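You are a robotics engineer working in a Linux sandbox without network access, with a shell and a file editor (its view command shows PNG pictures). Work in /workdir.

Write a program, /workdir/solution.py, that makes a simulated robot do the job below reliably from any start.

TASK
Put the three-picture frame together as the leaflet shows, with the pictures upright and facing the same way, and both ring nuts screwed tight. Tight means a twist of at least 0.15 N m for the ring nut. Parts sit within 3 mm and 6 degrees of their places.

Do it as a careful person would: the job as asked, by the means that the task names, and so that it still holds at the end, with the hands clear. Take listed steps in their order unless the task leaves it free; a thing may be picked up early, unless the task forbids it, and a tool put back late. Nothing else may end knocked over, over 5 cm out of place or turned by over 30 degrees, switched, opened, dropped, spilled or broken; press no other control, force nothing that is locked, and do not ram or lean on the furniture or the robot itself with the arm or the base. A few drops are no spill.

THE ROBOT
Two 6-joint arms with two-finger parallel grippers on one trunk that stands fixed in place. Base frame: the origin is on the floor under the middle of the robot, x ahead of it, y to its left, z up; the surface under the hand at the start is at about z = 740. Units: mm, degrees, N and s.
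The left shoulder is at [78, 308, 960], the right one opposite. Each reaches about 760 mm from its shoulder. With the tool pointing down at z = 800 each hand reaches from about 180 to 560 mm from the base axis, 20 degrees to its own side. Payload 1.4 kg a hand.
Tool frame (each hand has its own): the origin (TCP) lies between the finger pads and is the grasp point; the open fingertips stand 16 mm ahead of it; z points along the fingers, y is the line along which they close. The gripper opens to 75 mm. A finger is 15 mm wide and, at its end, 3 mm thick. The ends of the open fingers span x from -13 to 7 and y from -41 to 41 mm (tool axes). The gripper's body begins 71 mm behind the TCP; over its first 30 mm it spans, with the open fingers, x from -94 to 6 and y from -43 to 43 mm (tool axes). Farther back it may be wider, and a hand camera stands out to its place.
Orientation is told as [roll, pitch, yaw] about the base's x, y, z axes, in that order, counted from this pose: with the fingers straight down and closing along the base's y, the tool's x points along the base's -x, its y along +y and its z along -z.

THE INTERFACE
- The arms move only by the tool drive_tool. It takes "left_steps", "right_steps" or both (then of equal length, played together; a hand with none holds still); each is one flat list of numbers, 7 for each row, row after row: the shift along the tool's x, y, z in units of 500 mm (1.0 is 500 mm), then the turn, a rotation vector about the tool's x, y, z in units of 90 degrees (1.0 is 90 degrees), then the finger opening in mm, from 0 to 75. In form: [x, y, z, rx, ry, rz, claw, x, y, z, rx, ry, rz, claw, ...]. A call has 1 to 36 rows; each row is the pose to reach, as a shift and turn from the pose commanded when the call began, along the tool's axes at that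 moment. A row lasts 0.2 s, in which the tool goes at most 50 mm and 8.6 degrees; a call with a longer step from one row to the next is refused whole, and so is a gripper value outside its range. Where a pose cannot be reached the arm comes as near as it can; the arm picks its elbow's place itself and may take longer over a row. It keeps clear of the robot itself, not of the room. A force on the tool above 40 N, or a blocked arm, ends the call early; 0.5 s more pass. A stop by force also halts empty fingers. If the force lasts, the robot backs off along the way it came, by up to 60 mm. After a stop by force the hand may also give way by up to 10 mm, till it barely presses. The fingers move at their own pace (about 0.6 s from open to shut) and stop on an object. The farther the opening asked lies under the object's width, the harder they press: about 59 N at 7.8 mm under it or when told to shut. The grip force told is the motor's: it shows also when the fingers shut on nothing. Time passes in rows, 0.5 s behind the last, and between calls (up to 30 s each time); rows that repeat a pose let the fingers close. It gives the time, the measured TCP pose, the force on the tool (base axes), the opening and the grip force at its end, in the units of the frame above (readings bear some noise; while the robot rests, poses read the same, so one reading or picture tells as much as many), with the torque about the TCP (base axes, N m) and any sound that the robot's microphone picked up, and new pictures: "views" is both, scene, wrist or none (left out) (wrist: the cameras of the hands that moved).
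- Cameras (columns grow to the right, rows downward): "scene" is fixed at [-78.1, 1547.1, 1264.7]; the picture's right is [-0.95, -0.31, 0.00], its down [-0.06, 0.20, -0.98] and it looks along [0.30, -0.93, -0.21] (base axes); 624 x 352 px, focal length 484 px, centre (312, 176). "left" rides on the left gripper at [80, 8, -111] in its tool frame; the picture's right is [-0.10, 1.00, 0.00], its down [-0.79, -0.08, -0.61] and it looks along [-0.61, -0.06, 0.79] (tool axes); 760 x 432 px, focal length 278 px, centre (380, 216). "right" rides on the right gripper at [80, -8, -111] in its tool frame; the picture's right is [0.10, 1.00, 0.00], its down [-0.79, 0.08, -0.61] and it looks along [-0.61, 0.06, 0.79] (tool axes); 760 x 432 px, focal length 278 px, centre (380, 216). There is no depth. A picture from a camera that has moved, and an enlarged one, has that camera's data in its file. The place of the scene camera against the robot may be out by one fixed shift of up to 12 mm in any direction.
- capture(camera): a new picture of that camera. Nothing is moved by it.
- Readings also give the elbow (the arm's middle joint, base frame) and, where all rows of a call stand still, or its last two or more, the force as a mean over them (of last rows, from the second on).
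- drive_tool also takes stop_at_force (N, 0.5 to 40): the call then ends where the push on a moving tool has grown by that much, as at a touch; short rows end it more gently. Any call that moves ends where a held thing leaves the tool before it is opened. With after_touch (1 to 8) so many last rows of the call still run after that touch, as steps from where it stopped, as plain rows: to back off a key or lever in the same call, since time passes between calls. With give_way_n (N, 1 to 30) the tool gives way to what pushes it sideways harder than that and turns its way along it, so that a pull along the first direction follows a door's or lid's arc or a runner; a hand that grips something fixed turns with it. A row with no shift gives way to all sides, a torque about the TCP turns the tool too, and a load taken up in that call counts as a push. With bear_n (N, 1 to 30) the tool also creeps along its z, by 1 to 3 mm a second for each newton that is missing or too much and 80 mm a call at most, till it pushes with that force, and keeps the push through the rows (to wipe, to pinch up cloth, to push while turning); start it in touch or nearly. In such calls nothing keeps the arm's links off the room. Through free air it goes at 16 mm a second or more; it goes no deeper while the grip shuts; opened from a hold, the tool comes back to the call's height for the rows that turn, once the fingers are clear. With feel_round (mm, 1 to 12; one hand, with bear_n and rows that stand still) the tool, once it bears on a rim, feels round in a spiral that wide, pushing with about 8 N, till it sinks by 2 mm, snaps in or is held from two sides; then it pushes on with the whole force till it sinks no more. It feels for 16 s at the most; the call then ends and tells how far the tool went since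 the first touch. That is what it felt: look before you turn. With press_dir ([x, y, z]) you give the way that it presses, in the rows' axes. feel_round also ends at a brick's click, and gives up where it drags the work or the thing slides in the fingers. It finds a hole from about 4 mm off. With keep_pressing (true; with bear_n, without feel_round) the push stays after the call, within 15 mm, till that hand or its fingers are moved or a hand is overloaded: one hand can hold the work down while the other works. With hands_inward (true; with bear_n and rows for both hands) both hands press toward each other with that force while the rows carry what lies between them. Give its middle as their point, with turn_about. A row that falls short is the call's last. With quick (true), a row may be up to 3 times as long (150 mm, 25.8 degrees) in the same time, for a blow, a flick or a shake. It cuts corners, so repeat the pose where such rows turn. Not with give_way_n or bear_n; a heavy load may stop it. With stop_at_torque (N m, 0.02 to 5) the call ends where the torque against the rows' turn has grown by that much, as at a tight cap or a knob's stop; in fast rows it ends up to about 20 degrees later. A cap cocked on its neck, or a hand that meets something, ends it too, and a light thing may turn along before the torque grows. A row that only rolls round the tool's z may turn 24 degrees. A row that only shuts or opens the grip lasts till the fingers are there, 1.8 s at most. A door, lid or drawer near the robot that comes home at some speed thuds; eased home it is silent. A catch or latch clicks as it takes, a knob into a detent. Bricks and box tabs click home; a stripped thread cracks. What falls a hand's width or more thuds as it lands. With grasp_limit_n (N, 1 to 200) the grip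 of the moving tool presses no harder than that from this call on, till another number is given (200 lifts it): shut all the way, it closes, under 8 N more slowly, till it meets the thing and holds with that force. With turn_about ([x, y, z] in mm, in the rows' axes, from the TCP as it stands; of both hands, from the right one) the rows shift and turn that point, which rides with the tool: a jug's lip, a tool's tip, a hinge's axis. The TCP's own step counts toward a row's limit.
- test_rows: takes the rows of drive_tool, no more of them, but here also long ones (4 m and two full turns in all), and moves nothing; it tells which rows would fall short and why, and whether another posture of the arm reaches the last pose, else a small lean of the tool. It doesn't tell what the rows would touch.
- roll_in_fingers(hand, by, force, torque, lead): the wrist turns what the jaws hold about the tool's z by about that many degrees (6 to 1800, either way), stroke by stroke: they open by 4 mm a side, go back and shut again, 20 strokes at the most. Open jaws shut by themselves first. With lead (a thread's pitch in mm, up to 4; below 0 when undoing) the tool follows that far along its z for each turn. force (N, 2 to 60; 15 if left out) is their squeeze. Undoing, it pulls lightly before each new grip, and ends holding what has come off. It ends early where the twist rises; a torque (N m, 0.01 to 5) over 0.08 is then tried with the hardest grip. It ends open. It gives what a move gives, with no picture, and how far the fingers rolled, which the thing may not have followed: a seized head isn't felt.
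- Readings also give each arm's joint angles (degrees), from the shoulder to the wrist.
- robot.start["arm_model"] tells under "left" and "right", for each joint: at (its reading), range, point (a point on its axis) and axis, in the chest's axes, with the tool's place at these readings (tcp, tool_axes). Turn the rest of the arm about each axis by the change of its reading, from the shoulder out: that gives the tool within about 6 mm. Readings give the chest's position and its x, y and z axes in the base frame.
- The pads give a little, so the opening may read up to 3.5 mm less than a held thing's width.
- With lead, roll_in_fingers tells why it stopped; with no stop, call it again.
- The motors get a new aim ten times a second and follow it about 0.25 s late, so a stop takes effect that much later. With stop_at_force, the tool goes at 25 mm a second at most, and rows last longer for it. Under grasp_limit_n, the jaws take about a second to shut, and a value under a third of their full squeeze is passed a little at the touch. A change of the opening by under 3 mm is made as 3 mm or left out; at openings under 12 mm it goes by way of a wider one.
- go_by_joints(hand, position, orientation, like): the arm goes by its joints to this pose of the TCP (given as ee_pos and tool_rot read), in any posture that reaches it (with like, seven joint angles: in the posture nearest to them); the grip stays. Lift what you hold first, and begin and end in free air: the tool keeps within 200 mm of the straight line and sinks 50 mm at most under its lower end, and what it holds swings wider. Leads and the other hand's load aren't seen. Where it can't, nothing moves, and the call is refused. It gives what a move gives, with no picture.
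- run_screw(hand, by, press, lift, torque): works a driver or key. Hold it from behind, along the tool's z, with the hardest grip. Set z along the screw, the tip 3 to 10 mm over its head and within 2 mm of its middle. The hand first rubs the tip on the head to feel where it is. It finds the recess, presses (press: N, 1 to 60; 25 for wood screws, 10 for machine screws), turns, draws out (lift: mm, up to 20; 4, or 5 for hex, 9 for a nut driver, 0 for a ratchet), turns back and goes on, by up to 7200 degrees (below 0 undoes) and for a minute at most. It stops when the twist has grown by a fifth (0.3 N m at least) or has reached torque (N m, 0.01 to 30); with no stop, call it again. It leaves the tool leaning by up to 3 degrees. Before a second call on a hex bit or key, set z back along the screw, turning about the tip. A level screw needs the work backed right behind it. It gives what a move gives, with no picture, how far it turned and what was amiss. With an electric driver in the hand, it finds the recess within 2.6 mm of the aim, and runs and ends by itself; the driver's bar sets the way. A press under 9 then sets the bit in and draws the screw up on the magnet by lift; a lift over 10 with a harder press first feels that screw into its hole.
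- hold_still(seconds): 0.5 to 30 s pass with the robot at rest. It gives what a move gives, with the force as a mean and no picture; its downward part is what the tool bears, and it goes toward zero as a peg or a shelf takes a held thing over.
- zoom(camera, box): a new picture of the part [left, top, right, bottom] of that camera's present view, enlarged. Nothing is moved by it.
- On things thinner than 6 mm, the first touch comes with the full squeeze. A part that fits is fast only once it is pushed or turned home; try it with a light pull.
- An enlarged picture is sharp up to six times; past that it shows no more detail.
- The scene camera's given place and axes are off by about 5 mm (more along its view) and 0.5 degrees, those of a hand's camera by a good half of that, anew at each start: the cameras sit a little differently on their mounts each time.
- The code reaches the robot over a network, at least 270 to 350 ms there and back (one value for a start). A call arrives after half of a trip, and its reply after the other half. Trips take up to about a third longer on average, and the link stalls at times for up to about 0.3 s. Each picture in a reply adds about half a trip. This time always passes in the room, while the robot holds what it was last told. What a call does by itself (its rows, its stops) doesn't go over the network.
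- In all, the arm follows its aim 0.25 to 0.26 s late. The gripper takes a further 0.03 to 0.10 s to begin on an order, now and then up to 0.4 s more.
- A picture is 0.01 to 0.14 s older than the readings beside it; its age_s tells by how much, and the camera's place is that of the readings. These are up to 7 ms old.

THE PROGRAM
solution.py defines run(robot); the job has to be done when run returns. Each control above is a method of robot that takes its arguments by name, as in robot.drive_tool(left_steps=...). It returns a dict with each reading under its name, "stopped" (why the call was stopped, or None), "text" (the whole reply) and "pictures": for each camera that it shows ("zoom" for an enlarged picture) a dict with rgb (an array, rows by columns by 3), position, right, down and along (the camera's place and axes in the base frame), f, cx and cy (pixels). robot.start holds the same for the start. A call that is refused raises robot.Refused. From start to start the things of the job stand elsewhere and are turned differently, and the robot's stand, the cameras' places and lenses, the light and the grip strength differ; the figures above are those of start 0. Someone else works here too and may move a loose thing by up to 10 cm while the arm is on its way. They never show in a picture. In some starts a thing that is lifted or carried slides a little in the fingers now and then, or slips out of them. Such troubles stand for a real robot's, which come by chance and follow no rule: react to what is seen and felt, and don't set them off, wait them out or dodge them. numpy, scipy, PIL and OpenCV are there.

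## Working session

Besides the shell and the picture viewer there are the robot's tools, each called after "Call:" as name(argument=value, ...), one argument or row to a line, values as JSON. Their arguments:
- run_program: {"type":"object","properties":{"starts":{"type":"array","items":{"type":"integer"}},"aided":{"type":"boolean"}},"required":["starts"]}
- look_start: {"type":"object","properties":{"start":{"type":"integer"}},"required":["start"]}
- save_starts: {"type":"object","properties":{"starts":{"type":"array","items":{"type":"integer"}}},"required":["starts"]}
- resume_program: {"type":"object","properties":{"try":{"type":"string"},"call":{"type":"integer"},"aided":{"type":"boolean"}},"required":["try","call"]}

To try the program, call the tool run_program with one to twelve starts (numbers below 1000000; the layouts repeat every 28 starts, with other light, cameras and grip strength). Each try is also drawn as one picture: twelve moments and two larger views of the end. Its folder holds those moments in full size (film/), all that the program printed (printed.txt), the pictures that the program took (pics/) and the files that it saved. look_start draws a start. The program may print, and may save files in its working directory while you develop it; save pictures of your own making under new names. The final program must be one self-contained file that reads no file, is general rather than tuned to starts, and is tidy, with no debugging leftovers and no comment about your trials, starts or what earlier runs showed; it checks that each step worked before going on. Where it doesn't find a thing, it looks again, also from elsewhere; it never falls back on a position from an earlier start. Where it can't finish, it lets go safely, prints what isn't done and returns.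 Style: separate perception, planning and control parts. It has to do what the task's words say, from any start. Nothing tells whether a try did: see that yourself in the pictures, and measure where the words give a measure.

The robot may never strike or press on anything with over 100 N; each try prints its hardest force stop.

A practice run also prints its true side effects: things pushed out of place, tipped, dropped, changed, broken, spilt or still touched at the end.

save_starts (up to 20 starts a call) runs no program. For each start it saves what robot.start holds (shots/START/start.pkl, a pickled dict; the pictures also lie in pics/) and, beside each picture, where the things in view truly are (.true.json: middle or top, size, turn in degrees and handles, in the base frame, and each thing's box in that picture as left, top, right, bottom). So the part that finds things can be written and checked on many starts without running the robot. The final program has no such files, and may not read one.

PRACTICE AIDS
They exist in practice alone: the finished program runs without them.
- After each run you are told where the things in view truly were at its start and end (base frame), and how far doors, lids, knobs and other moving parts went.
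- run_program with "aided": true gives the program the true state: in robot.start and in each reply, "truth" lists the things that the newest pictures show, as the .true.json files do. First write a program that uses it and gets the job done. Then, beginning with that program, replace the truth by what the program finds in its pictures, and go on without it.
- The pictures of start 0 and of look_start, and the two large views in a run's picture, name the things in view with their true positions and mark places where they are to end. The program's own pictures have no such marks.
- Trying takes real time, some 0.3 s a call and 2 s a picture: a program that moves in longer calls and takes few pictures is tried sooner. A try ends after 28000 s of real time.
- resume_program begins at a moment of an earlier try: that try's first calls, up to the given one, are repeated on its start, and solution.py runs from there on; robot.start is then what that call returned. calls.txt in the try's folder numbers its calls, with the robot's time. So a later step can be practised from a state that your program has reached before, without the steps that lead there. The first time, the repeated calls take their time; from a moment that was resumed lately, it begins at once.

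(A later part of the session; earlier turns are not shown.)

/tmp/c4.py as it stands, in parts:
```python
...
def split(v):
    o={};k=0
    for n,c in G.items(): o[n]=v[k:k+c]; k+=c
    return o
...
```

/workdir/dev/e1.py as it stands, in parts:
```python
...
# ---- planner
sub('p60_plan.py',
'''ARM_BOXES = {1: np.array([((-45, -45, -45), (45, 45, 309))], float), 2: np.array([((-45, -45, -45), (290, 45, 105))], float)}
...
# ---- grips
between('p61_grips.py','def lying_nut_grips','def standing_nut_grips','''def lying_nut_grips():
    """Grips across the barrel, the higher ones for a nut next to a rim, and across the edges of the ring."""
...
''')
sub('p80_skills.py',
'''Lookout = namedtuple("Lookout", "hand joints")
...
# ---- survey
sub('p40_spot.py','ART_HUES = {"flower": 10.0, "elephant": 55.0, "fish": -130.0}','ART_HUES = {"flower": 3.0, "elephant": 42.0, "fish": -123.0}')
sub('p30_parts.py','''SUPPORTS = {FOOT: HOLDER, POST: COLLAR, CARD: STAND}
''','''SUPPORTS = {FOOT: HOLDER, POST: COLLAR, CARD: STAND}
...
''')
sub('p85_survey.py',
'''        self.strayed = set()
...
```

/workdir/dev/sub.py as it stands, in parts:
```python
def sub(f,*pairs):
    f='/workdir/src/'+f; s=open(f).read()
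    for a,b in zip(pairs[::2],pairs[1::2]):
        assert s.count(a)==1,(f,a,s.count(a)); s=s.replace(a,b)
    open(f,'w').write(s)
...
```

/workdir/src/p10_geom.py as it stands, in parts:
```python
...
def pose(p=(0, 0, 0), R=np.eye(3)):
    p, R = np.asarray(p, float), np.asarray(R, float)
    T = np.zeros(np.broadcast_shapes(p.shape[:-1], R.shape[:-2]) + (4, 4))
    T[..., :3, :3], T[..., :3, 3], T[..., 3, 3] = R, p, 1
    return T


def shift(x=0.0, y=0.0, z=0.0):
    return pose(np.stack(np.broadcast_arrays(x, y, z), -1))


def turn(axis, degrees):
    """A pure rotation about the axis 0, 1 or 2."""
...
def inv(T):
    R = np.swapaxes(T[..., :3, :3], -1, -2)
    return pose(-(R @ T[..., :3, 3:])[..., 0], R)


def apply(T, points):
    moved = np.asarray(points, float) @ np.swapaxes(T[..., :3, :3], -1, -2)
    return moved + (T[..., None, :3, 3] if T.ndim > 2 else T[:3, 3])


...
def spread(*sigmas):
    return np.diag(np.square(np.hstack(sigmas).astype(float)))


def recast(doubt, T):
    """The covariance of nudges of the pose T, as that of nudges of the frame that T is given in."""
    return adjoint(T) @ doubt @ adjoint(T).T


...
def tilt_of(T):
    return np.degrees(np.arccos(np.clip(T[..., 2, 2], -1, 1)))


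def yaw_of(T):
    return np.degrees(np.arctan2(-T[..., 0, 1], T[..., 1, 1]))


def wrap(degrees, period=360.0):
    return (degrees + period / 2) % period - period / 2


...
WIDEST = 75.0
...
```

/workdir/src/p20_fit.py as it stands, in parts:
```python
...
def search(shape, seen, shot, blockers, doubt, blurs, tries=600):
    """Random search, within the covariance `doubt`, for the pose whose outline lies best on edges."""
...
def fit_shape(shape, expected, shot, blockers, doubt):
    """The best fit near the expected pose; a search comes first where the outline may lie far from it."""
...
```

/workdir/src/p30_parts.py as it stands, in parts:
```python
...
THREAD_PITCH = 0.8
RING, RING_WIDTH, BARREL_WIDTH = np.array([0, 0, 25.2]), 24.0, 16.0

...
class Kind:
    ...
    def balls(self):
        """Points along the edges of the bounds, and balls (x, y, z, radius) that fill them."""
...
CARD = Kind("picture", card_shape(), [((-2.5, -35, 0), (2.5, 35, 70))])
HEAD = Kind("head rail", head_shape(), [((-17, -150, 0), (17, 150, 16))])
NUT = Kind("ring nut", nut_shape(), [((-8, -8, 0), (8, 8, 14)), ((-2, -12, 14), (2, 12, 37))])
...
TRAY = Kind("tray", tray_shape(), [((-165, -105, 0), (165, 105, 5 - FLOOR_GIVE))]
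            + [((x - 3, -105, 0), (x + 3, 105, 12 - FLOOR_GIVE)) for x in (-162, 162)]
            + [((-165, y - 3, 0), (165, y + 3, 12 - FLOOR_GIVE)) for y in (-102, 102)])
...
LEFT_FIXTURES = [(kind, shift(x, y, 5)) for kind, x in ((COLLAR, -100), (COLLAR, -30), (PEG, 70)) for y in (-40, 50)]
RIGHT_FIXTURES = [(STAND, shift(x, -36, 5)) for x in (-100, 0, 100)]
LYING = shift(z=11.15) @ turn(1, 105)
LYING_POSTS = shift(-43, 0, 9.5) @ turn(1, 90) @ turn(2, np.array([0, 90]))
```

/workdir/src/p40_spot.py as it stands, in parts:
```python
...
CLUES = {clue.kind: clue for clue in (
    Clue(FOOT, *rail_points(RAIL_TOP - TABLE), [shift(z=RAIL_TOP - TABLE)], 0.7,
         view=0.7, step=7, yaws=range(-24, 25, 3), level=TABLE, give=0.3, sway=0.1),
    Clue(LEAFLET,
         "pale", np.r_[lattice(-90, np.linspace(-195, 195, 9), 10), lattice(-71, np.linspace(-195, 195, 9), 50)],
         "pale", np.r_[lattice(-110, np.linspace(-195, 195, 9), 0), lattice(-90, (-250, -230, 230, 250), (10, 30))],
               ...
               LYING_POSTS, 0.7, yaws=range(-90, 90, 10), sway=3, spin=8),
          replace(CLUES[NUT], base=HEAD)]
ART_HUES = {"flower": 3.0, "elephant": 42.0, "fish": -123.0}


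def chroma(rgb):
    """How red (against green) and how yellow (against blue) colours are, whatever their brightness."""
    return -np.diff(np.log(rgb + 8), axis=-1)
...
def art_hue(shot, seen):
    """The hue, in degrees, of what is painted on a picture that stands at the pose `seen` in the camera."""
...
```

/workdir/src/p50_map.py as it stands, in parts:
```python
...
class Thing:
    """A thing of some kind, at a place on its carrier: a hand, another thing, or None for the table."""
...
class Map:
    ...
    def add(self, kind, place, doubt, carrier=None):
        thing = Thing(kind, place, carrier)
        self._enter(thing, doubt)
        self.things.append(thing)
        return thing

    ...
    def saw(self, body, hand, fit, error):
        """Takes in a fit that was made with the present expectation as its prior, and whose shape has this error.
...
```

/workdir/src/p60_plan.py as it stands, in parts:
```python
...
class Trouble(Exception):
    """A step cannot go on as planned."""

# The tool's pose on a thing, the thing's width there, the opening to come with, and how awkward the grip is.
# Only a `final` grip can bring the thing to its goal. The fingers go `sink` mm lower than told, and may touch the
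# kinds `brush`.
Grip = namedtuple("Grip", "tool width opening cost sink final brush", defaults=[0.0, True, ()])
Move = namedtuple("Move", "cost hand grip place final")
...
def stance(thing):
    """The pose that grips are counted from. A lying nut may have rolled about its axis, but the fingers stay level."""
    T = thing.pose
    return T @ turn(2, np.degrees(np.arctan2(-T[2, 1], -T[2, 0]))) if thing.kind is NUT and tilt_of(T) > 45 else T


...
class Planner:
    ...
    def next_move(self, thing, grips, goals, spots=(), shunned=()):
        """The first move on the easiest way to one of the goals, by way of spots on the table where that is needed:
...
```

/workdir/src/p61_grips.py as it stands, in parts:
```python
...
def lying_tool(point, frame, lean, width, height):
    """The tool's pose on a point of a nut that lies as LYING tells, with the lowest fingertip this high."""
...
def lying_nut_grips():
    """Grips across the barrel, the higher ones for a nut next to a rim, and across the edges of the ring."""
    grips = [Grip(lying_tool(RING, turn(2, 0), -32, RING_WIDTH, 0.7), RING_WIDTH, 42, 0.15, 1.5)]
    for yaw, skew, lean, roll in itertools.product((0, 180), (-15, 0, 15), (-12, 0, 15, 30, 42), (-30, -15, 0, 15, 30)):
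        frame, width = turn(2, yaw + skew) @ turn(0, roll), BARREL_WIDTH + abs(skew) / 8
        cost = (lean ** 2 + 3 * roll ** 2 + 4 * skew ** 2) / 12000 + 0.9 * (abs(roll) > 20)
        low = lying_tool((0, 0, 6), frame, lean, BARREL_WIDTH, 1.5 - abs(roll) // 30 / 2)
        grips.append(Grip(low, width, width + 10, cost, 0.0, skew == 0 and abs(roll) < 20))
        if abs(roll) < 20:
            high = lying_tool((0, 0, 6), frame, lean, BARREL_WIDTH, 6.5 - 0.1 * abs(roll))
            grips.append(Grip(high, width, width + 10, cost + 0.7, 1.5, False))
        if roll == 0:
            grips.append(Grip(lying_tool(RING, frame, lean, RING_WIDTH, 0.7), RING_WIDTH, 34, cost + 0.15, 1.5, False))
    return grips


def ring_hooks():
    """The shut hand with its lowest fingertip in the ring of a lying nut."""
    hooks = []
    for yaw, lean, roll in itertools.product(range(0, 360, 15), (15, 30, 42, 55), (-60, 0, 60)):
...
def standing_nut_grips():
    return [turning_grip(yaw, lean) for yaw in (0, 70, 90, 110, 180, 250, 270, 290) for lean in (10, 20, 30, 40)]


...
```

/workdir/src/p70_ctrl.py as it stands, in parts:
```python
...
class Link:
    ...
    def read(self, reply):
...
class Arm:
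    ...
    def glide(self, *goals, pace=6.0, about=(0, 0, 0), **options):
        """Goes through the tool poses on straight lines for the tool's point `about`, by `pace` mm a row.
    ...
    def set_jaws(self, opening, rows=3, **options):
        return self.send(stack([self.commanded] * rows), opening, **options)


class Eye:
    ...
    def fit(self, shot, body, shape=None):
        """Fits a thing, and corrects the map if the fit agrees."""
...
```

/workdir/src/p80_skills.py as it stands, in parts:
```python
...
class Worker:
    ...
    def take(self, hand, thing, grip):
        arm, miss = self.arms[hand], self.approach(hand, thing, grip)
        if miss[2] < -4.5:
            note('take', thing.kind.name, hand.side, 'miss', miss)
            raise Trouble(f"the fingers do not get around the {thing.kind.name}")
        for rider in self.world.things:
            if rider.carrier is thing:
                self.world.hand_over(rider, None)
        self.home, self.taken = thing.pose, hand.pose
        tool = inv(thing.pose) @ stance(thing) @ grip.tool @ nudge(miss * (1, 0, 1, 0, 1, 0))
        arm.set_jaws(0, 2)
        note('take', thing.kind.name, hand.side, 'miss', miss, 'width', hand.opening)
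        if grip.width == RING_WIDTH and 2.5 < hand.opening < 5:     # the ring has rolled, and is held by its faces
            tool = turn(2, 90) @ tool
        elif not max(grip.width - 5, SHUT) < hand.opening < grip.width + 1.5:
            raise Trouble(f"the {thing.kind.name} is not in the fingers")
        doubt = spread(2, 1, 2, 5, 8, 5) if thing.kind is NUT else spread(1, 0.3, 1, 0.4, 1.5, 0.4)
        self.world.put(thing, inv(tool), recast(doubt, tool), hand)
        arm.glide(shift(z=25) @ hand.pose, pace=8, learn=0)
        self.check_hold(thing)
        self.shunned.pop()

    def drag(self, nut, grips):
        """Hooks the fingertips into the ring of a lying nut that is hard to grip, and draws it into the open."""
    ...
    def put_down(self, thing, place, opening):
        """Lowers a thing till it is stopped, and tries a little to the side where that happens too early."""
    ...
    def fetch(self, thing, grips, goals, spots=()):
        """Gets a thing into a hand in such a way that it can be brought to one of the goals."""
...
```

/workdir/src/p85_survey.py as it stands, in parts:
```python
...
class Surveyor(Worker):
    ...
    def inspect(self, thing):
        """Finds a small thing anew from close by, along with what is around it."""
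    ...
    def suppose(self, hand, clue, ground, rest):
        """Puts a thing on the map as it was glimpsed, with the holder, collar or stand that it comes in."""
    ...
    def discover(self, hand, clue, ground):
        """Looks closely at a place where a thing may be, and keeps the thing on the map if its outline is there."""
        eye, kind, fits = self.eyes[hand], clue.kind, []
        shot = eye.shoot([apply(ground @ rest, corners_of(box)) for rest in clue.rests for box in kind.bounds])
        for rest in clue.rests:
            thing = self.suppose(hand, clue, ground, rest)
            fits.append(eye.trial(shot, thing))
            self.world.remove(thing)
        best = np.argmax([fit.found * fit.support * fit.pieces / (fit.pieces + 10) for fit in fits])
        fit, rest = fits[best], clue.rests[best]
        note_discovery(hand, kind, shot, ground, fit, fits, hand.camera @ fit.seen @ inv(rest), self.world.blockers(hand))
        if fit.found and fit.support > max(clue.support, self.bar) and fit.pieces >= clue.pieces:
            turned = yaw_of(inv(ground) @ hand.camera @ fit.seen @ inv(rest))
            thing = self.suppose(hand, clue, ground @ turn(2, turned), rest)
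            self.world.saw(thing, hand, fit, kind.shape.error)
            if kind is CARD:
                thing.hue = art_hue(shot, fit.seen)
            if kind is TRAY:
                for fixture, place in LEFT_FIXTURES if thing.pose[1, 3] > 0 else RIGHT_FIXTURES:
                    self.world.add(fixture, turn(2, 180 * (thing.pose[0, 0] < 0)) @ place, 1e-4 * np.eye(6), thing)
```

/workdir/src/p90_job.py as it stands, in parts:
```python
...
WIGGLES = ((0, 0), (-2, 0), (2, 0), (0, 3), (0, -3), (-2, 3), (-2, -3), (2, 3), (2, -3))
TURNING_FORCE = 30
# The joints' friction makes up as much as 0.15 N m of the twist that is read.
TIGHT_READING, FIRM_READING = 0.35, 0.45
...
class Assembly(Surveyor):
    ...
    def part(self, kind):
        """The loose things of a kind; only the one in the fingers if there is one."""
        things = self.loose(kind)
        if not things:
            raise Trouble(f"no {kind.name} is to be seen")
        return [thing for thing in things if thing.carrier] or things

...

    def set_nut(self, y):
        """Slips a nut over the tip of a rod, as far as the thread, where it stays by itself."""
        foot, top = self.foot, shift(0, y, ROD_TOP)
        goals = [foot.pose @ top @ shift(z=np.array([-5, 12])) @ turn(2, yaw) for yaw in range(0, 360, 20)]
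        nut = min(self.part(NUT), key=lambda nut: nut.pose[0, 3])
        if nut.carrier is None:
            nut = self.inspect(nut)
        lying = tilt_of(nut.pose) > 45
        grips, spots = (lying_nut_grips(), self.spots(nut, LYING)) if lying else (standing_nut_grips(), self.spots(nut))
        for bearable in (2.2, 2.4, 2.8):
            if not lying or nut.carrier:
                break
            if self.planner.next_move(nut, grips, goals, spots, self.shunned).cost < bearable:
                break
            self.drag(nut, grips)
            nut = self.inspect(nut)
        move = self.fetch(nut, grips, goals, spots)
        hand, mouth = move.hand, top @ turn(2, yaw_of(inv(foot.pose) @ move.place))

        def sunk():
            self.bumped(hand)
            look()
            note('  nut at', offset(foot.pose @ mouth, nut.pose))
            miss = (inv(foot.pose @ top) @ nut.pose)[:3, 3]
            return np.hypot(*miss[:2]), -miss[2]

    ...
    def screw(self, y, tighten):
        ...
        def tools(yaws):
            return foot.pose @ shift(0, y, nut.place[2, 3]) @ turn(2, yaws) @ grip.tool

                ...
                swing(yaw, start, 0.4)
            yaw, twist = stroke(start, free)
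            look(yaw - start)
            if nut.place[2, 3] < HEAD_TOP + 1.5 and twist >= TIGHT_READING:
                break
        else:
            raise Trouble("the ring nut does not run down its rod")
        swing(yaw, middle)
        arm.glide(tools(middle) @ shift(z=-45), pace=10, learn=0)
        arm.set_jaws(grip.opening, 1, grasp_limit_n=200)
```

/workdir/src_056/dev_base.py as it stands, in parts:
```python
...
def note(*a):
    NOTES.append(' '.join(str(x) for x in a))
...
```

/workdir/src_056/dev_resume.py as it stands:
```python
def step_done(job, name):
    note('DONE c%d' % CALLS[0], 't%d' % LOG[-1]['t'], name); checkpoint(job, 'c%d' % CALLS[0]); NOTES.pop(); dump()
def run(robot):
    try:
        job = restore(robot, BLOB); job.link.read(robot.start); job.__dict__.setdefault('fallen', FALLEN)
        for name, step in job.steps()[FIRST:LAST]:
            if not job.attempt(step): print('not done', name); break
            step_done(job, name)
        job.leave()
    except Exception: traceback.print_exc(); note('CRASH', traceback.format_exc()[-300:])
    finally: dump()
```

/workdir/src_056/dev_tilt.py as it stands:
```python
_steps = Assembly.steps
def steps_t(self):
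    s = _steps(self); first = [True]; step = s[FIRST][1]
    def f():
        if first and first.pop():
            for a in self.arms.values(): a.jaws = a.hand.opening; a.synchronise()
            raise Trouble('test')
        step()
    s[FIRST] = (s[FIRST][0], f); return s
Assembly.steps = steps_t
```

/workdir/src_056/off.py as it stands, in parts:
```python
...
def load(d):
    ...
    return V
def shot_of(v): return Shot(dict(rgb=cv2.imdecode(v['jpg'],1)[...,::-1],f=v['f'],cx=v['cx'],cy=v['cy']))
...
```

```bash
cd /workdir && cat src/p20_fit.py | sed -n 1,269p; cat dev/crop.py
```

```text
# ======================================================================================================================
# Perception: fitting the outlines of known shapes to pictures
# ======================================================================================================================

# The way in which the colour changes on leaving a thing across its edge. ANY has no fixed way; NONE is not used.
NONE, ANY, DARK, TEAL, BRASS, GOLD, PALE = range(-1, 6)
TINTS = np.array([[0, 0, 0], [0.4, 0.4, 0.2], [0.7, -0.28, -0.28], [-0.25, -0.25, 0.8], [-0.5, -0.5, 0.3],
                  [-0.15, -0.3, -0.55]], np.float32)
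OPPONENT = np.array([[1 / 3, 0.8, 0.4], [1 / 3, -0.8, 0.4], [1 / 3, 0.0, -0.8]], np.float32)


class Shot:
    """One picture, whole or enlarged, with the pixel maths of its camera."""

    def __init__(self, picture):
        self.rgb = np.asarray(picture["rgb"])[..., :3]
        self.f = float(picture["f"])
        self.centre = np.array([picture["cx"], picture["cy"]], float) - 0.5
        self.size = np.array(self.rgb.shape[1::-1], float)
        self.smooth = cv2.GaussianBlur(self.rgb.astype(np.float32), (0, 0), 0.7)
        self._edge_maps = {}

    def project(self, points):
        return self.f * points[..., :2] / np.maximum(points[..., 2:], 1.0) + self.centre

    def rays(self, pixels):
        pixels = np.asarray(pixels, float)
        return np.concatenate([(pixels - self.centre) / self.f, np.ones(pixels.shape[:-1] + (1,))], -1)

    def inside(self, pixels, margin=0.0):
        return np.all((pixels >= margin) & (pixels <= self.size - 1 - margin), axis=-1)

    def lookup(self, image, pixels):
        u = np.rint(np.clip(pixels, 0, self.size - 1)).astype(int)
        return image[u[..., 1], u[..., 0]]

    def edge_maps(self, tint, blur):
        """For twelve outward directions: how well an edge of this tint is supported within `blur` pixels."""
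        if (tint, 0) not in self._edge_maps:
            image = cv2.GaussianBlur(self.smooth, (0, 0), 0.7)
            value = image.mean(2) if tint == ANY else image @ TINTS[tint]
            gx, gy = (cv2.Sobel(value, cv2.CV_32F, i, 1 - i, scale=0.125) for i in (1, 0))
            size = np.hypot(gx, gy) + 1e-6
            contrast = (size / (cv2.blur(image.mean(2), (7, 7)) + 25)) ** 2
            strength = 255 * contrast / (contrast + 0.035 ** 2)
            maps = []
            for angle in np.arange(12, dtype=np.float32) * np.float32(np.pi / 6):
                agree = (gx * np.cos(angle) + gy * np.sin(angle)) / size
                agree = np.square(agree if tint == ANY else np.maximum(agree, 0))
                maps.append((strength * agree * agree * agree).astype(np.uint8))
            self._edge_maps[tint, 0] = maps
        if (tint, blur) not in self._edge_maps:
            reach, box = np.ones((blur | 1, blur | 1), np.uint8), (int(1.2 * blur) | 1,) * 2
            widened = [cv2.dilate(sharp, reach) for sharp in self._edge_maps[tint, 0]]
            self._edge_maps[tint, blur] = np.array([cv2.blur(cv2.blur(wide, box), box) for wide in widened])
        return self._edge_maps[tint, blur]


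class Shape:
    """Straight edges and cylinders that show in a picture, and the boxes that hide what lies behind them.
    No picture tells the shape's pose better than to `mm` and `degrees`."""

    def __init__(self, mm=0.08, degrees=0.08):
        self.edges, self.cylinders, self.boxes = [], [], np.zeros((0, 2, 3))
        self.error = spread([mm] * 3, [degrees] * 3)

    def ridge(self, a, b, face, other, tint, crease=NONE):
        """A convex edge between two faces; `crease` is its tint where both of them show."""
        self.edges.append((np.array([a, b], float), np.array([face, other], float), tint, crease, False))

    def mark(self, a, b, face, outward, tint):
        """A border within one face, or of a face whose neighbour does not matter."""
        self.edges.append((np.array([a, b], float), np.array([face, outward], float), tint, tint, True))

    def patch(self, corners, face, tint):
        """The border of a patch whose corners run counter-clockwise about the normal of its face."""
        for a, b in zip(corners, np.roll(corners, -1, 0)):
            self.mark(a, b, face, np.cross(b - a, face), tint)

    def loft(self, rings, tint, crease=NONE):
        """A body through counter-clockwise rings of corners, from the lowest ring to the highest."""
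        rings = np.asarray(rings, float)
        ahead = np.roll(rings, -1, 1)
        sides = unit(np.cross((ahead - rings)[:-1], np.diff(rings, axis=0)))
        faces = np.concatenate([np.broadcast_to(-EZ, rings[:1].shape), sides, np.broadcast_to(EZ, rings[:1].shape)])
        for level, k in np.ndindex(*rings.shape[:2]):
            self.ridge(rings[level, k], ahead[level, k], faces[level, k], faces[level + 1, k], tint, crease)
            if level < len(sides) and np.cross(sides[level, k - 1], sides[level, k])[2] > 0:
                self.ridge(rings[level, k], rings[level + 1, k], sides[level, k - 1], sides[level, k], tint, crease)

    def cylinder(self, a, b, radius, tint):
        self.cylinders.append((np.array([a, b], float), radius, tint))

    def solid(self, low, high):
        self.boxes = np.concatenate([self.boxes, [[low, high]]])

    @cached_property
    def _edge_table(self):
        return [np.array(column) for column in zip(*self.edges)]

    def outline(self, eye):
        """The edges seen from this point: their ends, ordered so that the outside lies to the left, and their tints."""
        ends, faces, tints, creases, flat = self._edge_table
        facing = np.einsum("nfi,ni->nf", faces, unit(eye - ends.mean(1)))
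        both = ~flat & (facing.min(1) > 0.02)
        tints = np.where(both, creases, tints)
        keep = np.where(flat, facing[:, 0] > 0.1, facing.max(1) > 0.02) & (tints != NONE)
        ends, out, tints = ends[keep], np.where((flat | both)[:, None], faces[:, 1], faces.sum(1))[keep], tints[keep]
        if self.cylinders:
            axes, radii, kinds = (np.array(column) for column in zip(*self.cylinders))
            along, toward = unit(axes[:, 1] - axes[:, 0]), eye - axes[:, 0]
            toward = toward - along * (along * toward).sum(1, keepdims=True)
            near = np.minimum(radii / np.linalg.norm(toward, axis=1), 0.99)[:, None]
            across = np.sqrt(1 - near ** 2) * np.cross(along, unit(toward))
            for sign in (-1, 1):
                aside = radii[:, None] * (near * unit(toward) + sign * across)
                ends, out, tints = np.r_[ends, axes + aside[:, None]], np.r_[out, aside], np.r_[tints, kinds]
        ordered = (np.cross(ends[:, 1] - ends[:, 0], ends[:, 0] - eye) * out).sum(1) > 0
        return np.where(ordered[:, None, None], ends, ends[:, ::-1]), tints


def hidden(points, blockers):
    """Which points, given in the camera, lie behind one of the blockers: (pose in the camera, boxes, growth)."""
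    result = np.zeros(len(points), bool)
    for seen, boxes, grow in blockers:
        back = inv(seen)
        eye, ray = back[:3, 3], back[:3, :3] @ points.T
        ray = np.where(np.abs(ray) < 1e-6, 1e-6, ray)[:, None]
        a, b = (boxes[:, 0] - grow - eye).T[..., None] / ray, (boxes[:, 1] + grow - eye).T[..., None] / ray
        enter, leave = np.minimum(a, b).max(0), np.maximum(a, b).min(0)
        result |= ((enter < leave) & (enter < 1) & (enter > 0)).any(0)
    return result


def visible_pieces(shape, seen, shot, blockers, length=None):
    """Cuts the outline of a shape, at the pose `seen` in the camera, into pieces of about `length` pixels."""
    length = length or 14 * (shot.f / 278) ** 0.5
    ends, tints = shape.outline(inv(seen)[:3, 3])
    rays = unit(apply(seen, ends))
    span = shot.f * np.linalg.norm(np.cross(rays[:, 0], rays[:, 1]), axis=1)
    counts = np.where(span > 3, np.minimum(span // length + 1, 200), 0).astype(int)
    edge = np.repeat(np.arange(len(ends)), counts)
    index = np.arange(len(edge)) - np.repeat(np.cumsum(counts) - counts, counts)
    trim = np.minimum(0.2, (1.5 + shot.f / 600) / span[edge])[:, None]
    along = trim + (1 - 2 * trim) * (index[:, None] + (0, 1)) / counts[edge, None]
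    pieces = ends[edge, :1] + along[..., None] * (ends[edge, 1:] - ends[edge, :1])
    points = apply(seen, pieces.reshape(-1, 3))
    good = (points[:, 2] > 20) & shot.inside(shot.project(points), 3)
    good[good] = ~hidden(points[good], [(seen, shape.boxes, -0.4)] + blockers)
    good = good.reshape(-1, 2).all(1)
    return pieces[good], tints[edge[good]]


def outward(ends):
    return unit(ends[..., 1, :] - ends[..., 0, :]) @ np.array([[0.0, -1.0], [1.0, 0.0]])


def pixel_jacobian(shot, seen, points, normals):
    """Pixels that each point moves along its normal for a unit nudge of the shape."""
    c = apply(seen, points)
    pull = shot.f / c[:, 2:] * np.c_[normals, -(normals * c[:, :2]).sum(1) / c[:, 2]] @ seen[:3, :3]
    return np.c_[pull, np.radians(np.cross(points, pull))]


def edge_candidates(shot, ends, tints, reach, count=4):
    """The strongest edges across each piece: their outward distances from it in pixels and their strengths."""
    along = np.linspace(0, 1, 10)[None, :, None, None]
    across = np.arange(-reach - 2, reach + 2.01, 0.5)
    grid = (ends[:, None, None, 0] * (1 - along) + ends[:, None, None, 1] * along
            + across[:, None] * outward(ends)[:, None, None])
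    flat = grid.reshape(-1, len(across), 2).astype(np.float32)
    strip = cv2.remap(shot.smooth, flat[..., 0], flat[..., 1], cv2.INTER_CUBIC, borderMode=cv2.BORDER_REPLICATE)
    profile = strip.reshape(len(ends), 10, -1, 3).mean(1)
    profile = cv2.GaussianBlur(profile, (0, 1), sigmaX=1.0 if shot.f < 500 else 2.0, borderType=cv2.BORDER_REPLICATE)
    change = profile[:, 2:] - profile[:, :-2]
    slope = np.where(tints[:, None] == ANY, np.linalg.norm(change @ OPPONENT, axis=2),
                     np.einsum("nwc,nc->nw", change, TINTS[tints]))
    left, mid, right = slope[:, :-2], slope[:, 1:-1], slope[:, 2:]
    size = np.where((mid > left) & (mid >= right) & (mid > 0), mid / (profile[:, 2:-2].mean(2) + 25), 0)
    where = across[2:-2] + 0.25 * (left - right) / np.minimum(left - 2 * mid + right, -1e-6)
    best = np.argsort(-size, axis=1)[:, :count]
    size = np.take_along_axis(size, best, 1)
    return np.where(size > 0, np.take_along_axis(where, best, 1), 0), size ** 2 / (size ** 2 + 0.022 ** 2)


class Fit:
    """A shape's pose in the camera, the information (inverse covariance) that the picture gave about it,
    the share of its outline that was found, and the number of pieces in that outline."""

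    def __init__(self, seen, information=np.zeros((6, 6)), support=0.0, pieces=0):
        self.seen, self.information, self.support, self.pieces = seen, information, support, pieces
        self.agrees = self.found = False


def refine(shape, seen, shot, blockers, doubt, prior, slack=(1.6, 0.8, 0.5)):
    """Pulls the outline onto the edges nearby. `doubt` is the covariance of the pose `prior`; `slack` tells
    how far off, in mm, edges are looked for in each round."""
    stiffness = np.linalg.inv(doubt)
    fit = Fit(seen)
    for give in slack:
        pieces, tints = visible_pieces(shape, seen, shot, blockers)
        if len(pieces) < 3:
            return Fit(seen)
        ends = shot.project(apply(seen, pieces))
        per_mm = shot.f / apply(seen, pieces.mean(1))[:, 2]
        where, strength = edge_candidates(shot, ends, tints, int(np.clip(2.5 * give * np.median(per_mm), 3, 40)))
        J = pixel_jacobian(shot, seen, pieces.mean(1), outward(ends))
        noise = 1.5 * np.hypot(0.35, 0.08 * per_mm)
        home, step = offset(seen, prior), np.zeros(6)
        for part in np.linspace(0, 1, 10):
            sigma = (np.maximum(give * per_mm, noise) ** (1 - part) * noise ** part)[:, None]
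            weight = strength * np.exp(-0.5 * ((where - (J @ step)[:, None]) / sigma) ** 2)
            weight /= weight.sum(1, keepdims=True) + 0.15
            scaled = weight * (1.5 / sigma) ** 2
            information = J.T @ (scaled.sum(1)[:, None] * J)
            step = np.linalg.solve(information + stiffness, J.T @ (scaled * where).sum(1) + stiffness @ home)
        seen = seen @ nudge(step)
        fit = Fit(seen, information, float(weight.sum(1).mean() / 0.87), len(J))
    return fit


def search(shape, seen, shot, blockers, doubt, blurs, tries=600):
    """Random search, within the covariance `doubt`, for the pose whose outline lies best on edges."""
    rng = np.random.default_rng(0)
    stiffness = np.linalg.inv(doubt)
    steps = rng.multivariate_normal(np.zeros(6), doubt, 4 * tries)
    best = seen
    for blur in blurs:
        pieces, tints = visible_pieces(shape, best, shot, blockers, 10)
        if len(pieces) < 4:
            break
        keep = np.unique(np.linspace(0, len(pieces) - 1, 130).astype(int))
        pieces, tints = pieces[keep], tints[keep]
        ends = shot.project(apply(seen @ nudge(steps), pieces.reshape(-1, 3))).reshape(len(steps), -1, 2, 2)
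        normals, middle = outward(ends), ends.mean(2)
        direction = np.rint(np.arctan2(normals[..., 1], normals[..., 0]) * 6 / np.pi).astype(int) % 12
        u = np.rint(np.clip(middle, 0, shot.size - 1)).astype(int)
        hits = np.zeros(direction.shape)
        for tint in np.unique(tints):
            k = tints == tint
            hits[:, k] = shot.edge_maps(tint, blur)[direction[:, k], u[:, k, 1], u[:, k, 0]] / 255
        unlikely = np.einsum("ni,ij,nj->n", steps, stiffness, steps)
        score = np.where(shot.inside(middle), hits, 0.25).mean(1) - 0.004 * unlikely
        elite = steps[np.argsort(-score)[:30]]
        scatter = rng.multivariate_normal(np.zeros(6), 0.5 * np.cov(elite.T) + 1e-3 * doubt, tries)
        parents = elite[(30 * rng.random(tries) ** 2).astype(int)]
        steps = np.r_[elite, parents + scatter * rng.choice([0.3, 1.0], (tries, 1))]
        best = seen @ nudge(elite[0])
    return best


def fit_shape(shape, expected, shot, blockers, doubt):
    """The best fit near the expected pose; a search comes first where the outline may lie far from it."""
    pieces, _ = visible_pieces(shape, expected, shot, blockers)
    if len(pieces) < 4:
        return Fit(expected)
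    J = pixel_jacobian(shot, expected, pieces.mean(1), outward(shot.project(apply(expected, pieces))))
    pixels = np.sqrt(np.einsum("ni,ij,nj->n", J, doubt, J).mean())
    loose = pixels * apply(expected, pieces.mean(1))[:, 2].mean() / shot.f > 0.6
    fit = refine(shape, expected, shot, blockers, doubt, expected, (1.6, 0.8, 0.5) if loose else (0.8, 0.5))
    if loose or fit.support < 0.7:
        blurs = (25, 15, 15, 9, 9, 5, 5, 3) if pixels > 20 else (15, 9, 9, 5, 5, 3) if pixels > 6 else (9, 5, 5, 3)
        rough = search(shape, expected, shot, blockers, 1.5 * doubt, blurs)
        other = refine(shape, rough, shot, blockers, doubt, expected)
        if other.support > fit.support + 0.02 and other.pieces > 0.5 * fit.pieces:
            return other
    return fit


# crops around a view's body: python3 dev/crop.py run half_mm ids...
exec(open('/workdir/src/off.py').read().split("if __name__")[0])
def crop(V,i,mm=30,size=460,plain=False,centre=None):
    v=V[i]; sh=shot_of(v); c=apply(v['seen'],(0,0,5) if centre is None else centre); p=sh.project(c); h=mm*sh.f/c[2]; K=size/(2*h)
    M=np.array([[K,0,size/2-K*p[0]],[0,K,size/2-K*p[1]]]); img=cv2.warpAffine(np.ascontiguousarray(sh.rgb),M,(size,size),flags=cv2.INTER_CUBIC)
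    for u in V:
        if u['call']==v['call'] and not plain:
            for e in sh.project(apply(u['seen'],visible_pieces(shape_of(u),u['seen'],sh,u['blockers'],8)[0])):
                e=e@M[:,:2].T+M[:,2]; cv2.line(img,tuple(np.rint(e[0]*16).astype(int)),tuple(np.rint(e.mean(0)*16).astype(int)),(0,255,0) if u['found'] else (255,0,0),1,cv2.LINE_AA,4)
    img=np.ascontiguousarray(img[::-1,::-1]); cv2.putText(img,'v%d'%i,(4,18),0,.6,(255,0,255),2); return img
if __name__=='__main__' and sys.argv[0].endswith('crop.py'):
    a=sys.argv[1:]; plain='-p' in a; a=[x for x in a if x!='-p']; V=load(a[0]); tile([crop(V,int(i),float(a[1]),plain=plain) for i in a[2:]],3)
```

```bash
cd /workdir && cat src/off.py | head -30; cat > /tmp/odd2.py <<'E'
exec(open('/workdir/src/off.py').read().split("if __name__")[0])
import time
V=load('/workdir/runs/057_start184')
def rests(tilts,rolls,yaws=range(0,360,40)):
    out=[]
    for t in tilts:
        for r in rolls:
            R=turn(1,t)@turn(2,r); pts=apply(R,NUT.balls[:,:3]); mid=apply(R,(0,0,14))
            out+=[((t,r,y),turn(2,y)@shift(-mid[0],0,-pts[:,2].min()-4)@R) for y in yaws]
    return out
for i in (731,791,815,941,1057,1066,1112,1175):
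    v=V[i]; sh=shot_of(v); res=[]; t0=time.time()
    for key,rest in rests((60,105,150),(0,60,120)):
        P=v['ground']@rest; seen=inv(v['camera'])@P
        doubt=recast(spread(4,4,5,14,14,15),inv(rest))
        f=fit_shape(NUT.shape,seen,sh,v['blockers'],doubt)
        T=v['camera']@f.seen; res.append((f.support*f.pieces/(f.pieces+10),f.support,f.pieces,key,tilt_of(T),yaw_of(inv(stance(Thing(NUT,T)))@T),apply(T,(0,0,7))))
    res.sort(key=lambda r:-r[0]); print(i,'%.0fs'%(time.time()-t0))
    for r in res[:3]: print('   %.2f %.2f %d %s tilt %.0f roll %.0f %s'%r)
E
timeout 550 python3 /tmp/odd2.py
```

```text
import sys,pickle,glob
exec(''.join(open(f).read() for f in sorted(glob.glob('/workdir/src/p[0-9]*.py'))))
np.set_printoptions(precision=2,suppress=True,linewidth=200)
def load(d):
    V=pickle.load(open(d+'/views.pkl','rb'))
    for i,v in enumerate(V): v['i']=i; v['run']=d
    return V
def shot_of(v): return Shot(dict(rgb=cv2.imdecode(v['jpg'],1)[...,::-1],f=v['f'],cx=v['cx'],cy=v['cy']))
def shape_of(v):
    if v['name']=='fingers': return finger_shape(v['opening'])
    return next(k for k in globals().values() if isinstance(k,Kind) and k.name==v['name']).shape
def draw(shot,shape,seen,bl,img=None,col=(0,255,0)):
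    if img is None: img=np.ascontiguousarray(shot.rgb).copy()
    for e in shot.project(apply(seen,visible_pieces(shape,seen,shot,bl,8)[0])):
        cv2.line(img,tuple(np.rint(e[0]*16).astype(int)),tuple(np.rint(e.mean(0)*16).astype(int)),col,1,cv2.LINE_AA,4)
    return img
def tile(ims,cols,name='view/a.png',scale=1):
    h=max(i.shape[0] for i in ims); w=max(i.shape[1] for i in ims)
    m=np.zeros((h*((len(ims)+cols-1)//cols),w*cols,3),np.uint8)
    for k,i in enumerate(ims): m[k//cols*h:k//cols*h+i.shape[0],k%cols*w:k%cols*w+i.shape[1]]=i
    cv2.imwrite(name,cv2.resize(m,None,fx=scale,fy=scale,interpolation=cv2.INTER_AREA)[...,::-1])
def picture(V,i,expected=False,plain=False):
    v=V[i]; sh=shot_of(v); img=np.ascontiguousarray(sh.rgb).copy()
    for u in V:
        if u['call']==v['call'] and not plain:
            if expected: draw(sh,shape_of(u),u['expected'],u['blockers'],img,(255,0,255))
            draw(sh,shape_of(u),u['seen'],u['blockers'],img,(0,255,0) if u['found'] else (255,0,0))
    img=np.ascontiguousarray(img[::-1,::-1]); cv2.putText(img,'v%d'%i,(4,18),0,.6,(255,0,255),2); return img
def bundle(make,G,free,views,rounds=3,give=1.0,tight=0.3):
    G=dict(G); nf=len(free)
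731 7s
   0.69 0.93 30 (105, 60, 0) tilt 126 roll 17 [609.77 266.79 760.41]
   0.64 0.85 30 (105, 120, 0) tilt 130 roll 127 [612.59 268.27 757.92]
   0.63 0.84 30 (150, 0, 80) tilt 129 roll -55 [609.96 267.17 760.08]
791 10s
   0.59 0.76 34 (150, 60, 40) tilt 152 roll 16 [608.56 262.3  758.76]
   0.57 0.75 33 (150, 60, 120) tilt 152 roll -32 [608.19 262.38 759.48]
   0.56 0.72 36 (150, 60, 80) tilt 136 roll -6 [606.4  263.91 765.17]
815 11s
   0.66 0.83 40 (150, 60, 120) tilt 136 roll -6 [602.17 272.05 761.81]
   0.66 0.83 40 (150, 0, 40) tilt 136 roll -6 [602.05 272.14 762.04]
   0.66 0.83 40 (150, 120, 0) tilt 136 roll 174 [602.1  272.1  761.94]
941 9s
   0.63 0.87 26 (150, 0, 120) tilt 144 roll -117 [599.51 275.05 759.41]
   0.63 0.85 28 (150, 60, 320) tilt 130 roll 68 [599.11 275.16 761.92]
   0.60 0.79 33 (150, 0, 80) tilt 136 roll -7 [597.31 276.73 763.12]
1057 10s
   0.72 0.88 46 (150, 120, 120) tilt 127 roll 115 [596.6  284.64 761.37]
   0.72 0.88 46 (60, 120, 0) tilt 127 roll 115 [596.97 284.6  760.94]
   0.72 0.88 46 (60, 120, 40) tilt 127 roll 115 [596.98 284.59 760.92]
1066 11s
   0.76 0.92 50 (105, 120, 40) tilt 127 roll 115 [598.88 285.34 760.83]
   0.76 0.92 50 (105, 60, 80) tilt 127 roll 115 [598.95 285.29 760.75]
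   0.76 0.92 50 (150, 0, 80) tilt 127 roll -65 [598.82 285.38 760.88]
1112 7s
   0.73 0.90 44 (150, 120, 80) tilt 127 roll 115 [598.15 283.96 761.35]
   0.73 0.90 44 (150, 120, 40) tilt 127 roll 115 [598.28 283.94 761.25]
   0.73 0.90 44 (150, 120, 0) tilt 127 roll 115 [598.63 283.88 760.97]
1175 7s
   0.74 0.91 45 (150, 120, 80) tilt 127 roll 116 [601.46 283.96 761.82]
   0.74 0.91 45 (150, 60, 0) tilt 127 roll 116 [602.66 283.46 761.08]
   0.74 0.91 45 (105, 0, 80) tilt 127 roll -64 [603.03 283.3  760.86]
```

```bash
cd /workdir && cat runs/05[457]_*/notes.txt | grep '^D v.*ring nut' | python3 -c "
import sys,re,numpy as np
R=[]
for l in sys.stdin:
    m=re.search(r'score (\S+) (LOST)? ?sup \[(\S+) .*\] (\d+) at .* tilt (\d+) dz (\S+) true (\d+)',l)
    if m: R.append((float(m.group(1)),float(m.group(3)),int(m.group(4)),int(m.group(5)),int(m.group(7))))
R=np.array(R); t=R[:,4]<20
b=np.arange(0.3,1.05,0.05)
print(b); print('true ',np.histogram(R[t,1],b)[0],t.sum()); print('false',np.histogram(R[~t,1],b)[0],(~t).sum())
print('false, many pieces',np.histogram(R[~t&(R[:,2]>=32),1],b)[0])
s=np.arange(0.2,1.1,0.1); print(s,'\n',np.histogram(R[t,0],s)[0],np.histogram(R[~t,0],s)[0])
"

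```

```text
[0.3  0.35 0.4  0.45 0.5  0.55 0.6  0.65 0.7  0.75 0.8  0.85 0.9  0.95
 1.  ]
true  [ 0  0  0  4 13 27 21  9  4 11 45 78 34  1] 247
false [47 34 18 15  1  7  8  0  2  1  6 15  5  0] 232
false, many pieces [34 15 11 11  1  4  6  0  0  0  6 15  5  0]
[0.2 0.3 0.4 0.5 0.6 0.7 0.8 0.9 1. ] 
 [ 2  2  6 10 44 95 60 28] [69 87 37  7 15 10  5  2]
```

```bash
cd /workdir && cp -r src src_057 && python3 - <<'E'
import sys; sys.path.insert(0,'dev')
from sub import *
sub('p30_parts.py', '''LYING = shift(z=11.15) @ turn(1, 105)''', '''LYING_TILT = 105
LYING = shift(z=11.15) @ turn(1, LYING_TILT)''',
 '''RING, RING_WIDTH, BARREL_WIDTH = np.array([0, 0, 25.2]), 24.0, 16.0''',
 '''RING, RING_WIDTH = np.array([0, 0, 25.2]), 24.0
BARREL, BARREL_WIDTH = np.array([0, 0, 6.0]), 16.0''')
sub('p40_spot.py', '''          replace(CLUES[NUT], base=HEAD)]
''', '''          replace(CLUES[NUT], base=HEAD)]
# For a nut that leans on something, with its ring or with its barrel.
LEANING = replace(CLUES[NUT], support=0.8, give=4, sway=14, rests=[
    turn(2, yaw) @ shift(z=height) @ turn(1, tilt) @ turn(2, roll) @ shift(z=-12)
    for tilt, height in ((70, 10), (135, 14)) for roll in (0, 60, 120) for yaw in range(0, 360, 60)])
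''')
sub('p85_survey.py', '''        """Looks closely at a place where a thing may be, and keeps the thing on the map if its outline is there."""
''', '''        """Looks closely at a place where a thing may be, and puts the thing on the map if its outline is there.
        Tells whether it did."""
''', '''        if fit.found and fit.support > max(clue.support, self.bar) and fit.pieces >= clue.pieces:
            turned = yaw_of(inv(ground) @ hand.camera @ fit.seen @ inv(rest))
            thing = self.suppose(hand, clue, ground @ turn(2, turned), rest)
            self.world.saw(thing, hand, fit, kind.shape.error)
            if kind is CARD:
                thing.hue = art_hue(shot, fit.seen)
            if kind is TRAY:
                for fixture, place in LEFT_FIXTURES if thing.pose[1, 3] > 0 else RIGHT_FIXTURES:
                    self.world.add(fixture, turn(2, 180 * (thing.pose[0, 0] < 0)) @ place, 1e-4 * np.eye(6), thing)
''', '''        partly_there = 0.45 < max(fit.support for fit in fits) and fit.support < LEANING.support
        if clue is CLUES[NUT] and partly_there and self.discover(hand, LEANING, ground):
            return True
        if not fit.found or fit.support <= max(clue.support, self.bar) or fit.pieces < clue.pieces:
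            return False
        turned = yaw_of(inv(ground) @ hand.camera @ fit.seen @ inv(rest))
        thing = self.suppose(hand, clue, ground @ turn(2, turned), rest)
        self.world.saw(thing, hand, fit, kind.shape.error)
        if kind is CARD:
            thing.hue = art_hue(shot, fit.seen)
        if kind is TRAY:
            for fixture, place in LEFT_FIXTURES if thing.pose[1, 3] > 0 else RIGHT_FIXTURES:
                self.world.add(fixture, turn(2, 180 * (thing.pose[0, 0] < 0)) @ place, 1e-4 * np.eye(6), thing)
        return True
''')
sub('p60_plan.py', '''# Only a `final` grip can bring the thing to its goal. The fingers go `sink` mm lower than told, and may touch the
# kinds `brush`.
Grip = namedtuple("Grip", "tool width opening cost sink final brush", defaults=[0.0, True, ()])''',
'''# Only a `final` grip can bring the thing to its goal. The fingers go `sink` mm lower than told, may touch the
# kinds `brush`, and press with no more than `squeeze` N.
Grip = namedtuple("Grip", "tool width opening cost sink final brush squeeze", defaults=[0.0, True, (), FULL_SQUEEZE])''',
'''# The tool's pose on a thing, the thing's width there,''', '''FULL_SQUEEZE, LIGHT_SQUEEZE = 200, 22
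# The tool's pose on a thing, the thing's width there,''')
sub('p61_grips.py', '''    """Grips across the barrel, the higher ones for a nut next to a rim, and across the edges of the ring."""''',
'''    """Grips across the barrel, the higher ones for a nut next to a rim, and across the edges of the ring. The fingers
    reach so little past the round parts that a hard squeeze would fling a nut that slips."""''',
'''low = lying_tool((0, 0, 6), frame''', '''low = lying_tool(BARREL, frame''',
'''high = lying_tool((0, 0, 6), frame''', '''high = lying_tool(BARREL, frame''',
'''1.5, False))
    return grips
''', '''1.5, False))
    return [grip._replace(squeeze=LIGHT_SQUEEZE) for grip in grips]


def leaning_nut_grips(tilt):
    """The same grips across the barrel, for a nut that leans on something at this tilt."""
    level = pose(BARREL) @ turn(1, LYING_TILT - tilt) @ pose(-BARREL)
    return [grip._replace(tool=level @ grip.tool, final=True) for grip in lying_nut_grips() if grip.width < RING_WIDTH]
''')
sub('p80_skills.py', '''        arm.set_jaws(0, 2)
        note('take',''', '''        arm.set_jaws(0, 2, grasp_limit_n=grip.squeeze)
        note('take',''')
E
grep -n "200" src/p[789]*.py | grep -v OUTL | head; grep -n "def yaw_of" -A6 src/p10_geom.py; grep -n "def tilt_of" -A4 src/p10_geom.py
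```

```text
src/p85_survey.py:10:                ((420, 200, 960, 15, -20), (280, 430, 980, 25, -15), (430, 300, 960, 20, 0)),
src/p85_survey.py:11:                ((270, 200, 990, 0, 0), (360, 20, 980, 10, -25), (300, 480, 1000, 10, 20), (400, 420, 980, 30, 10)))
src/p90_job.py:59:                arm.set_jaws(np.clip(hand.opening + 15, 40, WIDEST) if arm.jaws < 20 else arm.jaws, grasp_limit_n=200)
src/p90_job.py:475:            arm.set_jaws(0, grasp_limit_n=200 if tighten and yaw - free > end else TURNING_FORCE)
src/p90_job.py:517:        arm.set_jaws(grip.opening, 1, grasp_limit_n=200)
88:def yaw_of(T):
89-    return np.degrees(np.arctan2(-T[..., 0, 1], T[..., 1, 1]))
90-
91-
92-def wrap(degrees, period=360.0):
93-    return (degrees + period / 2) % period - period / 2
94-
84:def tilt_of(T):
85-    return np.degrees(np.arccos(np.clip(T[..., 2, 2], -1, 1)))
86-
87-
88-def yaw_of(T):
```

```bash
cd /workdir && python3 - <<'E'
import sys; sys.path.insert(0,'dev')
from sub import *
sub('p90_job.py', '''                arm.set_jaws(np.clip(hand.opening + 15, 40, WIDEST) if arm.jaws < 20 else arm.jaws, grasp_limit_n=200)
''', '''                arm.set_jaws(np.clip(hand.opening + 15, 40, WIDEST) if arm.jaws < 20 else arm.jaws)
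''', '''        arm.set_jaws(0, 2)
        arm.glide(*(shift(z=np.array([1.0, -3]))''', '''        arm.set_jaws(0, 2, grasp_limit_n=FULL_SQUEEZE)
        arm.glide(*(shift(z=np.array([1.0, -3]))''',
'''grasp_limit_n=200 if tighten and yaw - free > end else TURNING_FORCE)''', '''grasp_limit_n=FULL_SQUEEZE if tighten and yaw - free > end else TURNING_SQUEEZE)''',
'''TURNING_FORCE = 30
''', '',
'''        arm.glide(tools(middle) @ shift(z=-45), pace=10, learn=0)
        arm.set_jaws(grip.opening, 1, grasp_limit_n=200)''', '''        arm.glide(tools(middle) @ shift(z=-45), pace=10, learn=0)''',
'''        nut = min(self.part(NUT), key=lambda nut: nut.pose[0, 3])
        if nut.carrier is None:
            nut = self.inspect(nut)
        lying = tilt_of(nut.pose) > 45
        grips, spots = (lying_nut_grips(), self.spots(nut, LYING)) if lying else (standing_nut_grips(), self.spots(nut))
        for bearable in (2.2, 2.4, 2.8):
            if not lying or nut.carrier:
                break
            if self.planner.next_move(nut, grips, goals, spots, self.shunned).cost < bearable:
                break
            self.drag(nut, grips)
            nut = self.inspect(nut)
        move = self.fetch(nut, grips, goals, spots)
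        hand, mouth''', '''        nut, move = self.fetch_nut(goals)
        hand, mouth''',
'''    def set_nut(self, y):''', '''    def lay_down(self, nut):
        """Takes a nut that leans on something by its barrel, and lets it fall over on a free spot."""
        tilt, roll = tilt_of(nut.pose), inv(stance(nut)) @ nut.pose
        rest = shift(z=-apply(turn(1, tilt) @ roll, NUT.balls[:, :3])[:, 2].min()) @ turn(1, tilt)
        self.move = move = self.planner.next_move(nut, leaning_nut_grips(tilt), self.spots(nut, rest), (), self.shunned)
        note('move leaning', tilt, yaw_of(roll), '%.2f' % move.cost, move.hand.side, move.place[:3, 3])
        if not np.isfinite(move.cost):
            raise Trouble("no way was found to take the ring nut")
        self.take(move.hand, nut, move.grip)
        self.put_down(nut, move.place @ roll, WIDEST)

    def fetch_nut(self, goals):
        """Gets the nearest loose nut into a hand, after bringing it into the open if it is hard to grip where it is."""
        nut = min(self.part(NUT), key=lambda nut: nut.pose[0, 3])
        for bearable in (2.2, 2.4, 2.8, None):
            nut = nut if nut.carrier else self.inspect(nut)
            tilt = tilt_of(nut.pose)
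            grips = lying_nut_grips() if tilt > 45 else standing_nut_grips()
            spots = self.spots(nut, LYING if tilt > 45 else np.eye(4))
            if nut.carrier or tilt < 45 or not bearable:
                break
            if self.planner.next_move(nut, grips, goals, spots, self.shunned).cost < bearable:
                break
            if abs(tilt - LYING_TILT) > 15:
                self.lay_down(nut)
            else:
                self.drag(nut, grips)
        return nut, self.fetch(nut, grips, goals, spots)

    def set_nut(self, y):''')
sub('p60_plan.py', 'FULL_SQUEEZE, LIGHT_SQUEEZE = 200, 22', 'FULL_SQUEEZE, TURNING_SQUEEZE, LIGHT_SQUEEZE = 200, 30, 22')
E
./blob.sh runs/057_start184/c696.pkl; echo 'FIRST, LAST = 11, 12' >> src/dev_blob.py; ./mk.sh src/dev_truth.py src/dev_blob.py src/dev_tilt.py src/dev_resume.py
```

```text
(no output)
```

```bash
cd /workdir && python3 - <<'E'
import sys; sys.path.insert(0,'dev')
from sub import *
sub('p90_job.py', '''        """Takes a nut that leans on something by its barrel, and lets it fall over on a free spot."""
        tilt, roll = tilt_of(nut.pose), inv(stance(nut)) @ nut.pose
''', '''        """Takes a nut that leans on something by its barrel, and lets it fall over on a free spot. Tells whether
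        there was need and a way to do that."""
        tilt, roll = tilt_of(nut.pose), inv(stance(nut)) @ nut.pose
        if abs(tilt - LYING_TILT) < 15 and abs(wrap(yaw_of(roll), 180)) < 45:
            return False
''', '''        if not np.isfinite(move.cost):
            raise Trouble("no way was found to take the ring nut")
        self.take(move.hand, nut, move.grip)
        self.put_down(nut, move.place @ roll, WIDEST)
''', '''        if move.cost > 2:
            return False
        self.take(move.hand, nut, move.grip)
        self.put_down(nut, move.place @ roll, move.grip.opening + 20)
        return True
''', '''            if self.planner.next_move(nut, grips, goals, spots, self.shunned).cost < bearable:
                break
            if abs(tilt - LYING_TILT) > 15:
                self.lay_down(nut)
            else:
                self.drag(nut, grips)
''', '''            if self.lay_down(nut):
                continue
            if self.planner.next_move(nut, grips, goals, spots, self.shunned).cost < bearable:
                break
            self.drag(nut, grips)
''')
E
./mk.sh src/dev_truth.py src/dev_blob.py src/dev_tilt.py src/dev_resume.py
```

```text
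(no output)
```

Call:
resume_program(
  try="057_start184",
  call=728,
  aided=true,
)

```text
start 184: the program ran to its end; ended at 1694 s after 88 calls; force stops 0; side effects: none; picture: runs/058_start184/film.png
truly, at the start (base frame, mm): grooved post middle [343.0, 262.0, 788.0], turned -98.0 degrees; grooved post middle [330.0, 173.0, 788.0], turned -98.0 degrees; grooved post middle [412.0, 252.0, 788.0], turned -98.0 degrees; grooved post middle [399.0, 163.0, 788.0], turned -98.0 degrees; small flower picture middle [446.0, -507.0, 780.0], turned -85.0 degrees; small elephant picture middle [346.0, -516.0, 780.0], turned -85.0 degrees; small fish picture middle [545.0, -498.0, 780.0], turned -85.0 degrees; head rail middle [437.0, -409.0, 753.0], turned 5.0 degrees; ring nut middle [636.0, 195.0, 746.0], turned 2.0 degrees; ring nut middle [519.0, 127.0, 751.0], turned -53.0 degrees; small picture tray middle [442.0, -471.0, 749.0], turned -85.0 degrees; frame post tray middle [434.0, 198.0, 748.0], turned -98.0 degrees
truly, at the end (base frame, mm): grooved post middle [466.0, -8.0, 810.0], turned -90.0 degrees; grooved post middle [465.0, -170.0, 810.0], turned -91.0 degrees; grooved post middle [465.0, -89.0, 810.0], turned -90.0 degrees; grooved post middle [465.0, -251.0, 810.0], turned -90.0 degrees; small flower picture middle [466.0, -49.0, 812.0], turned -90.0 degrees; small elephant picture middle [465.0, -130.0, 812.0], turned -90.0 degrees; small fish picture middle [465.0, -211.0, 812.0], turned -90.0 degrees; head rail middle [466.0, -130.0, 856.0], turned 90.0 degrees; ring nut middle [465.0, 11.0, 887.0], turned -90.0 degrees; ring nut middle [465.0, -271.0, 883.0], turned 74.0 degrees; small picture tray middle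 [442.0, -471.0, 749.0], turned -85.0 degrees; frame post tray middle [434.0, 198.0, 748.0], turned -98.0 degrees; foot rail middle [465.0, -130.0, 815.0], turned -90.0 degrees; frame holder middle [465.0, -130.0, 753.0], turned -90.0 degrees
Trouble: test.
```

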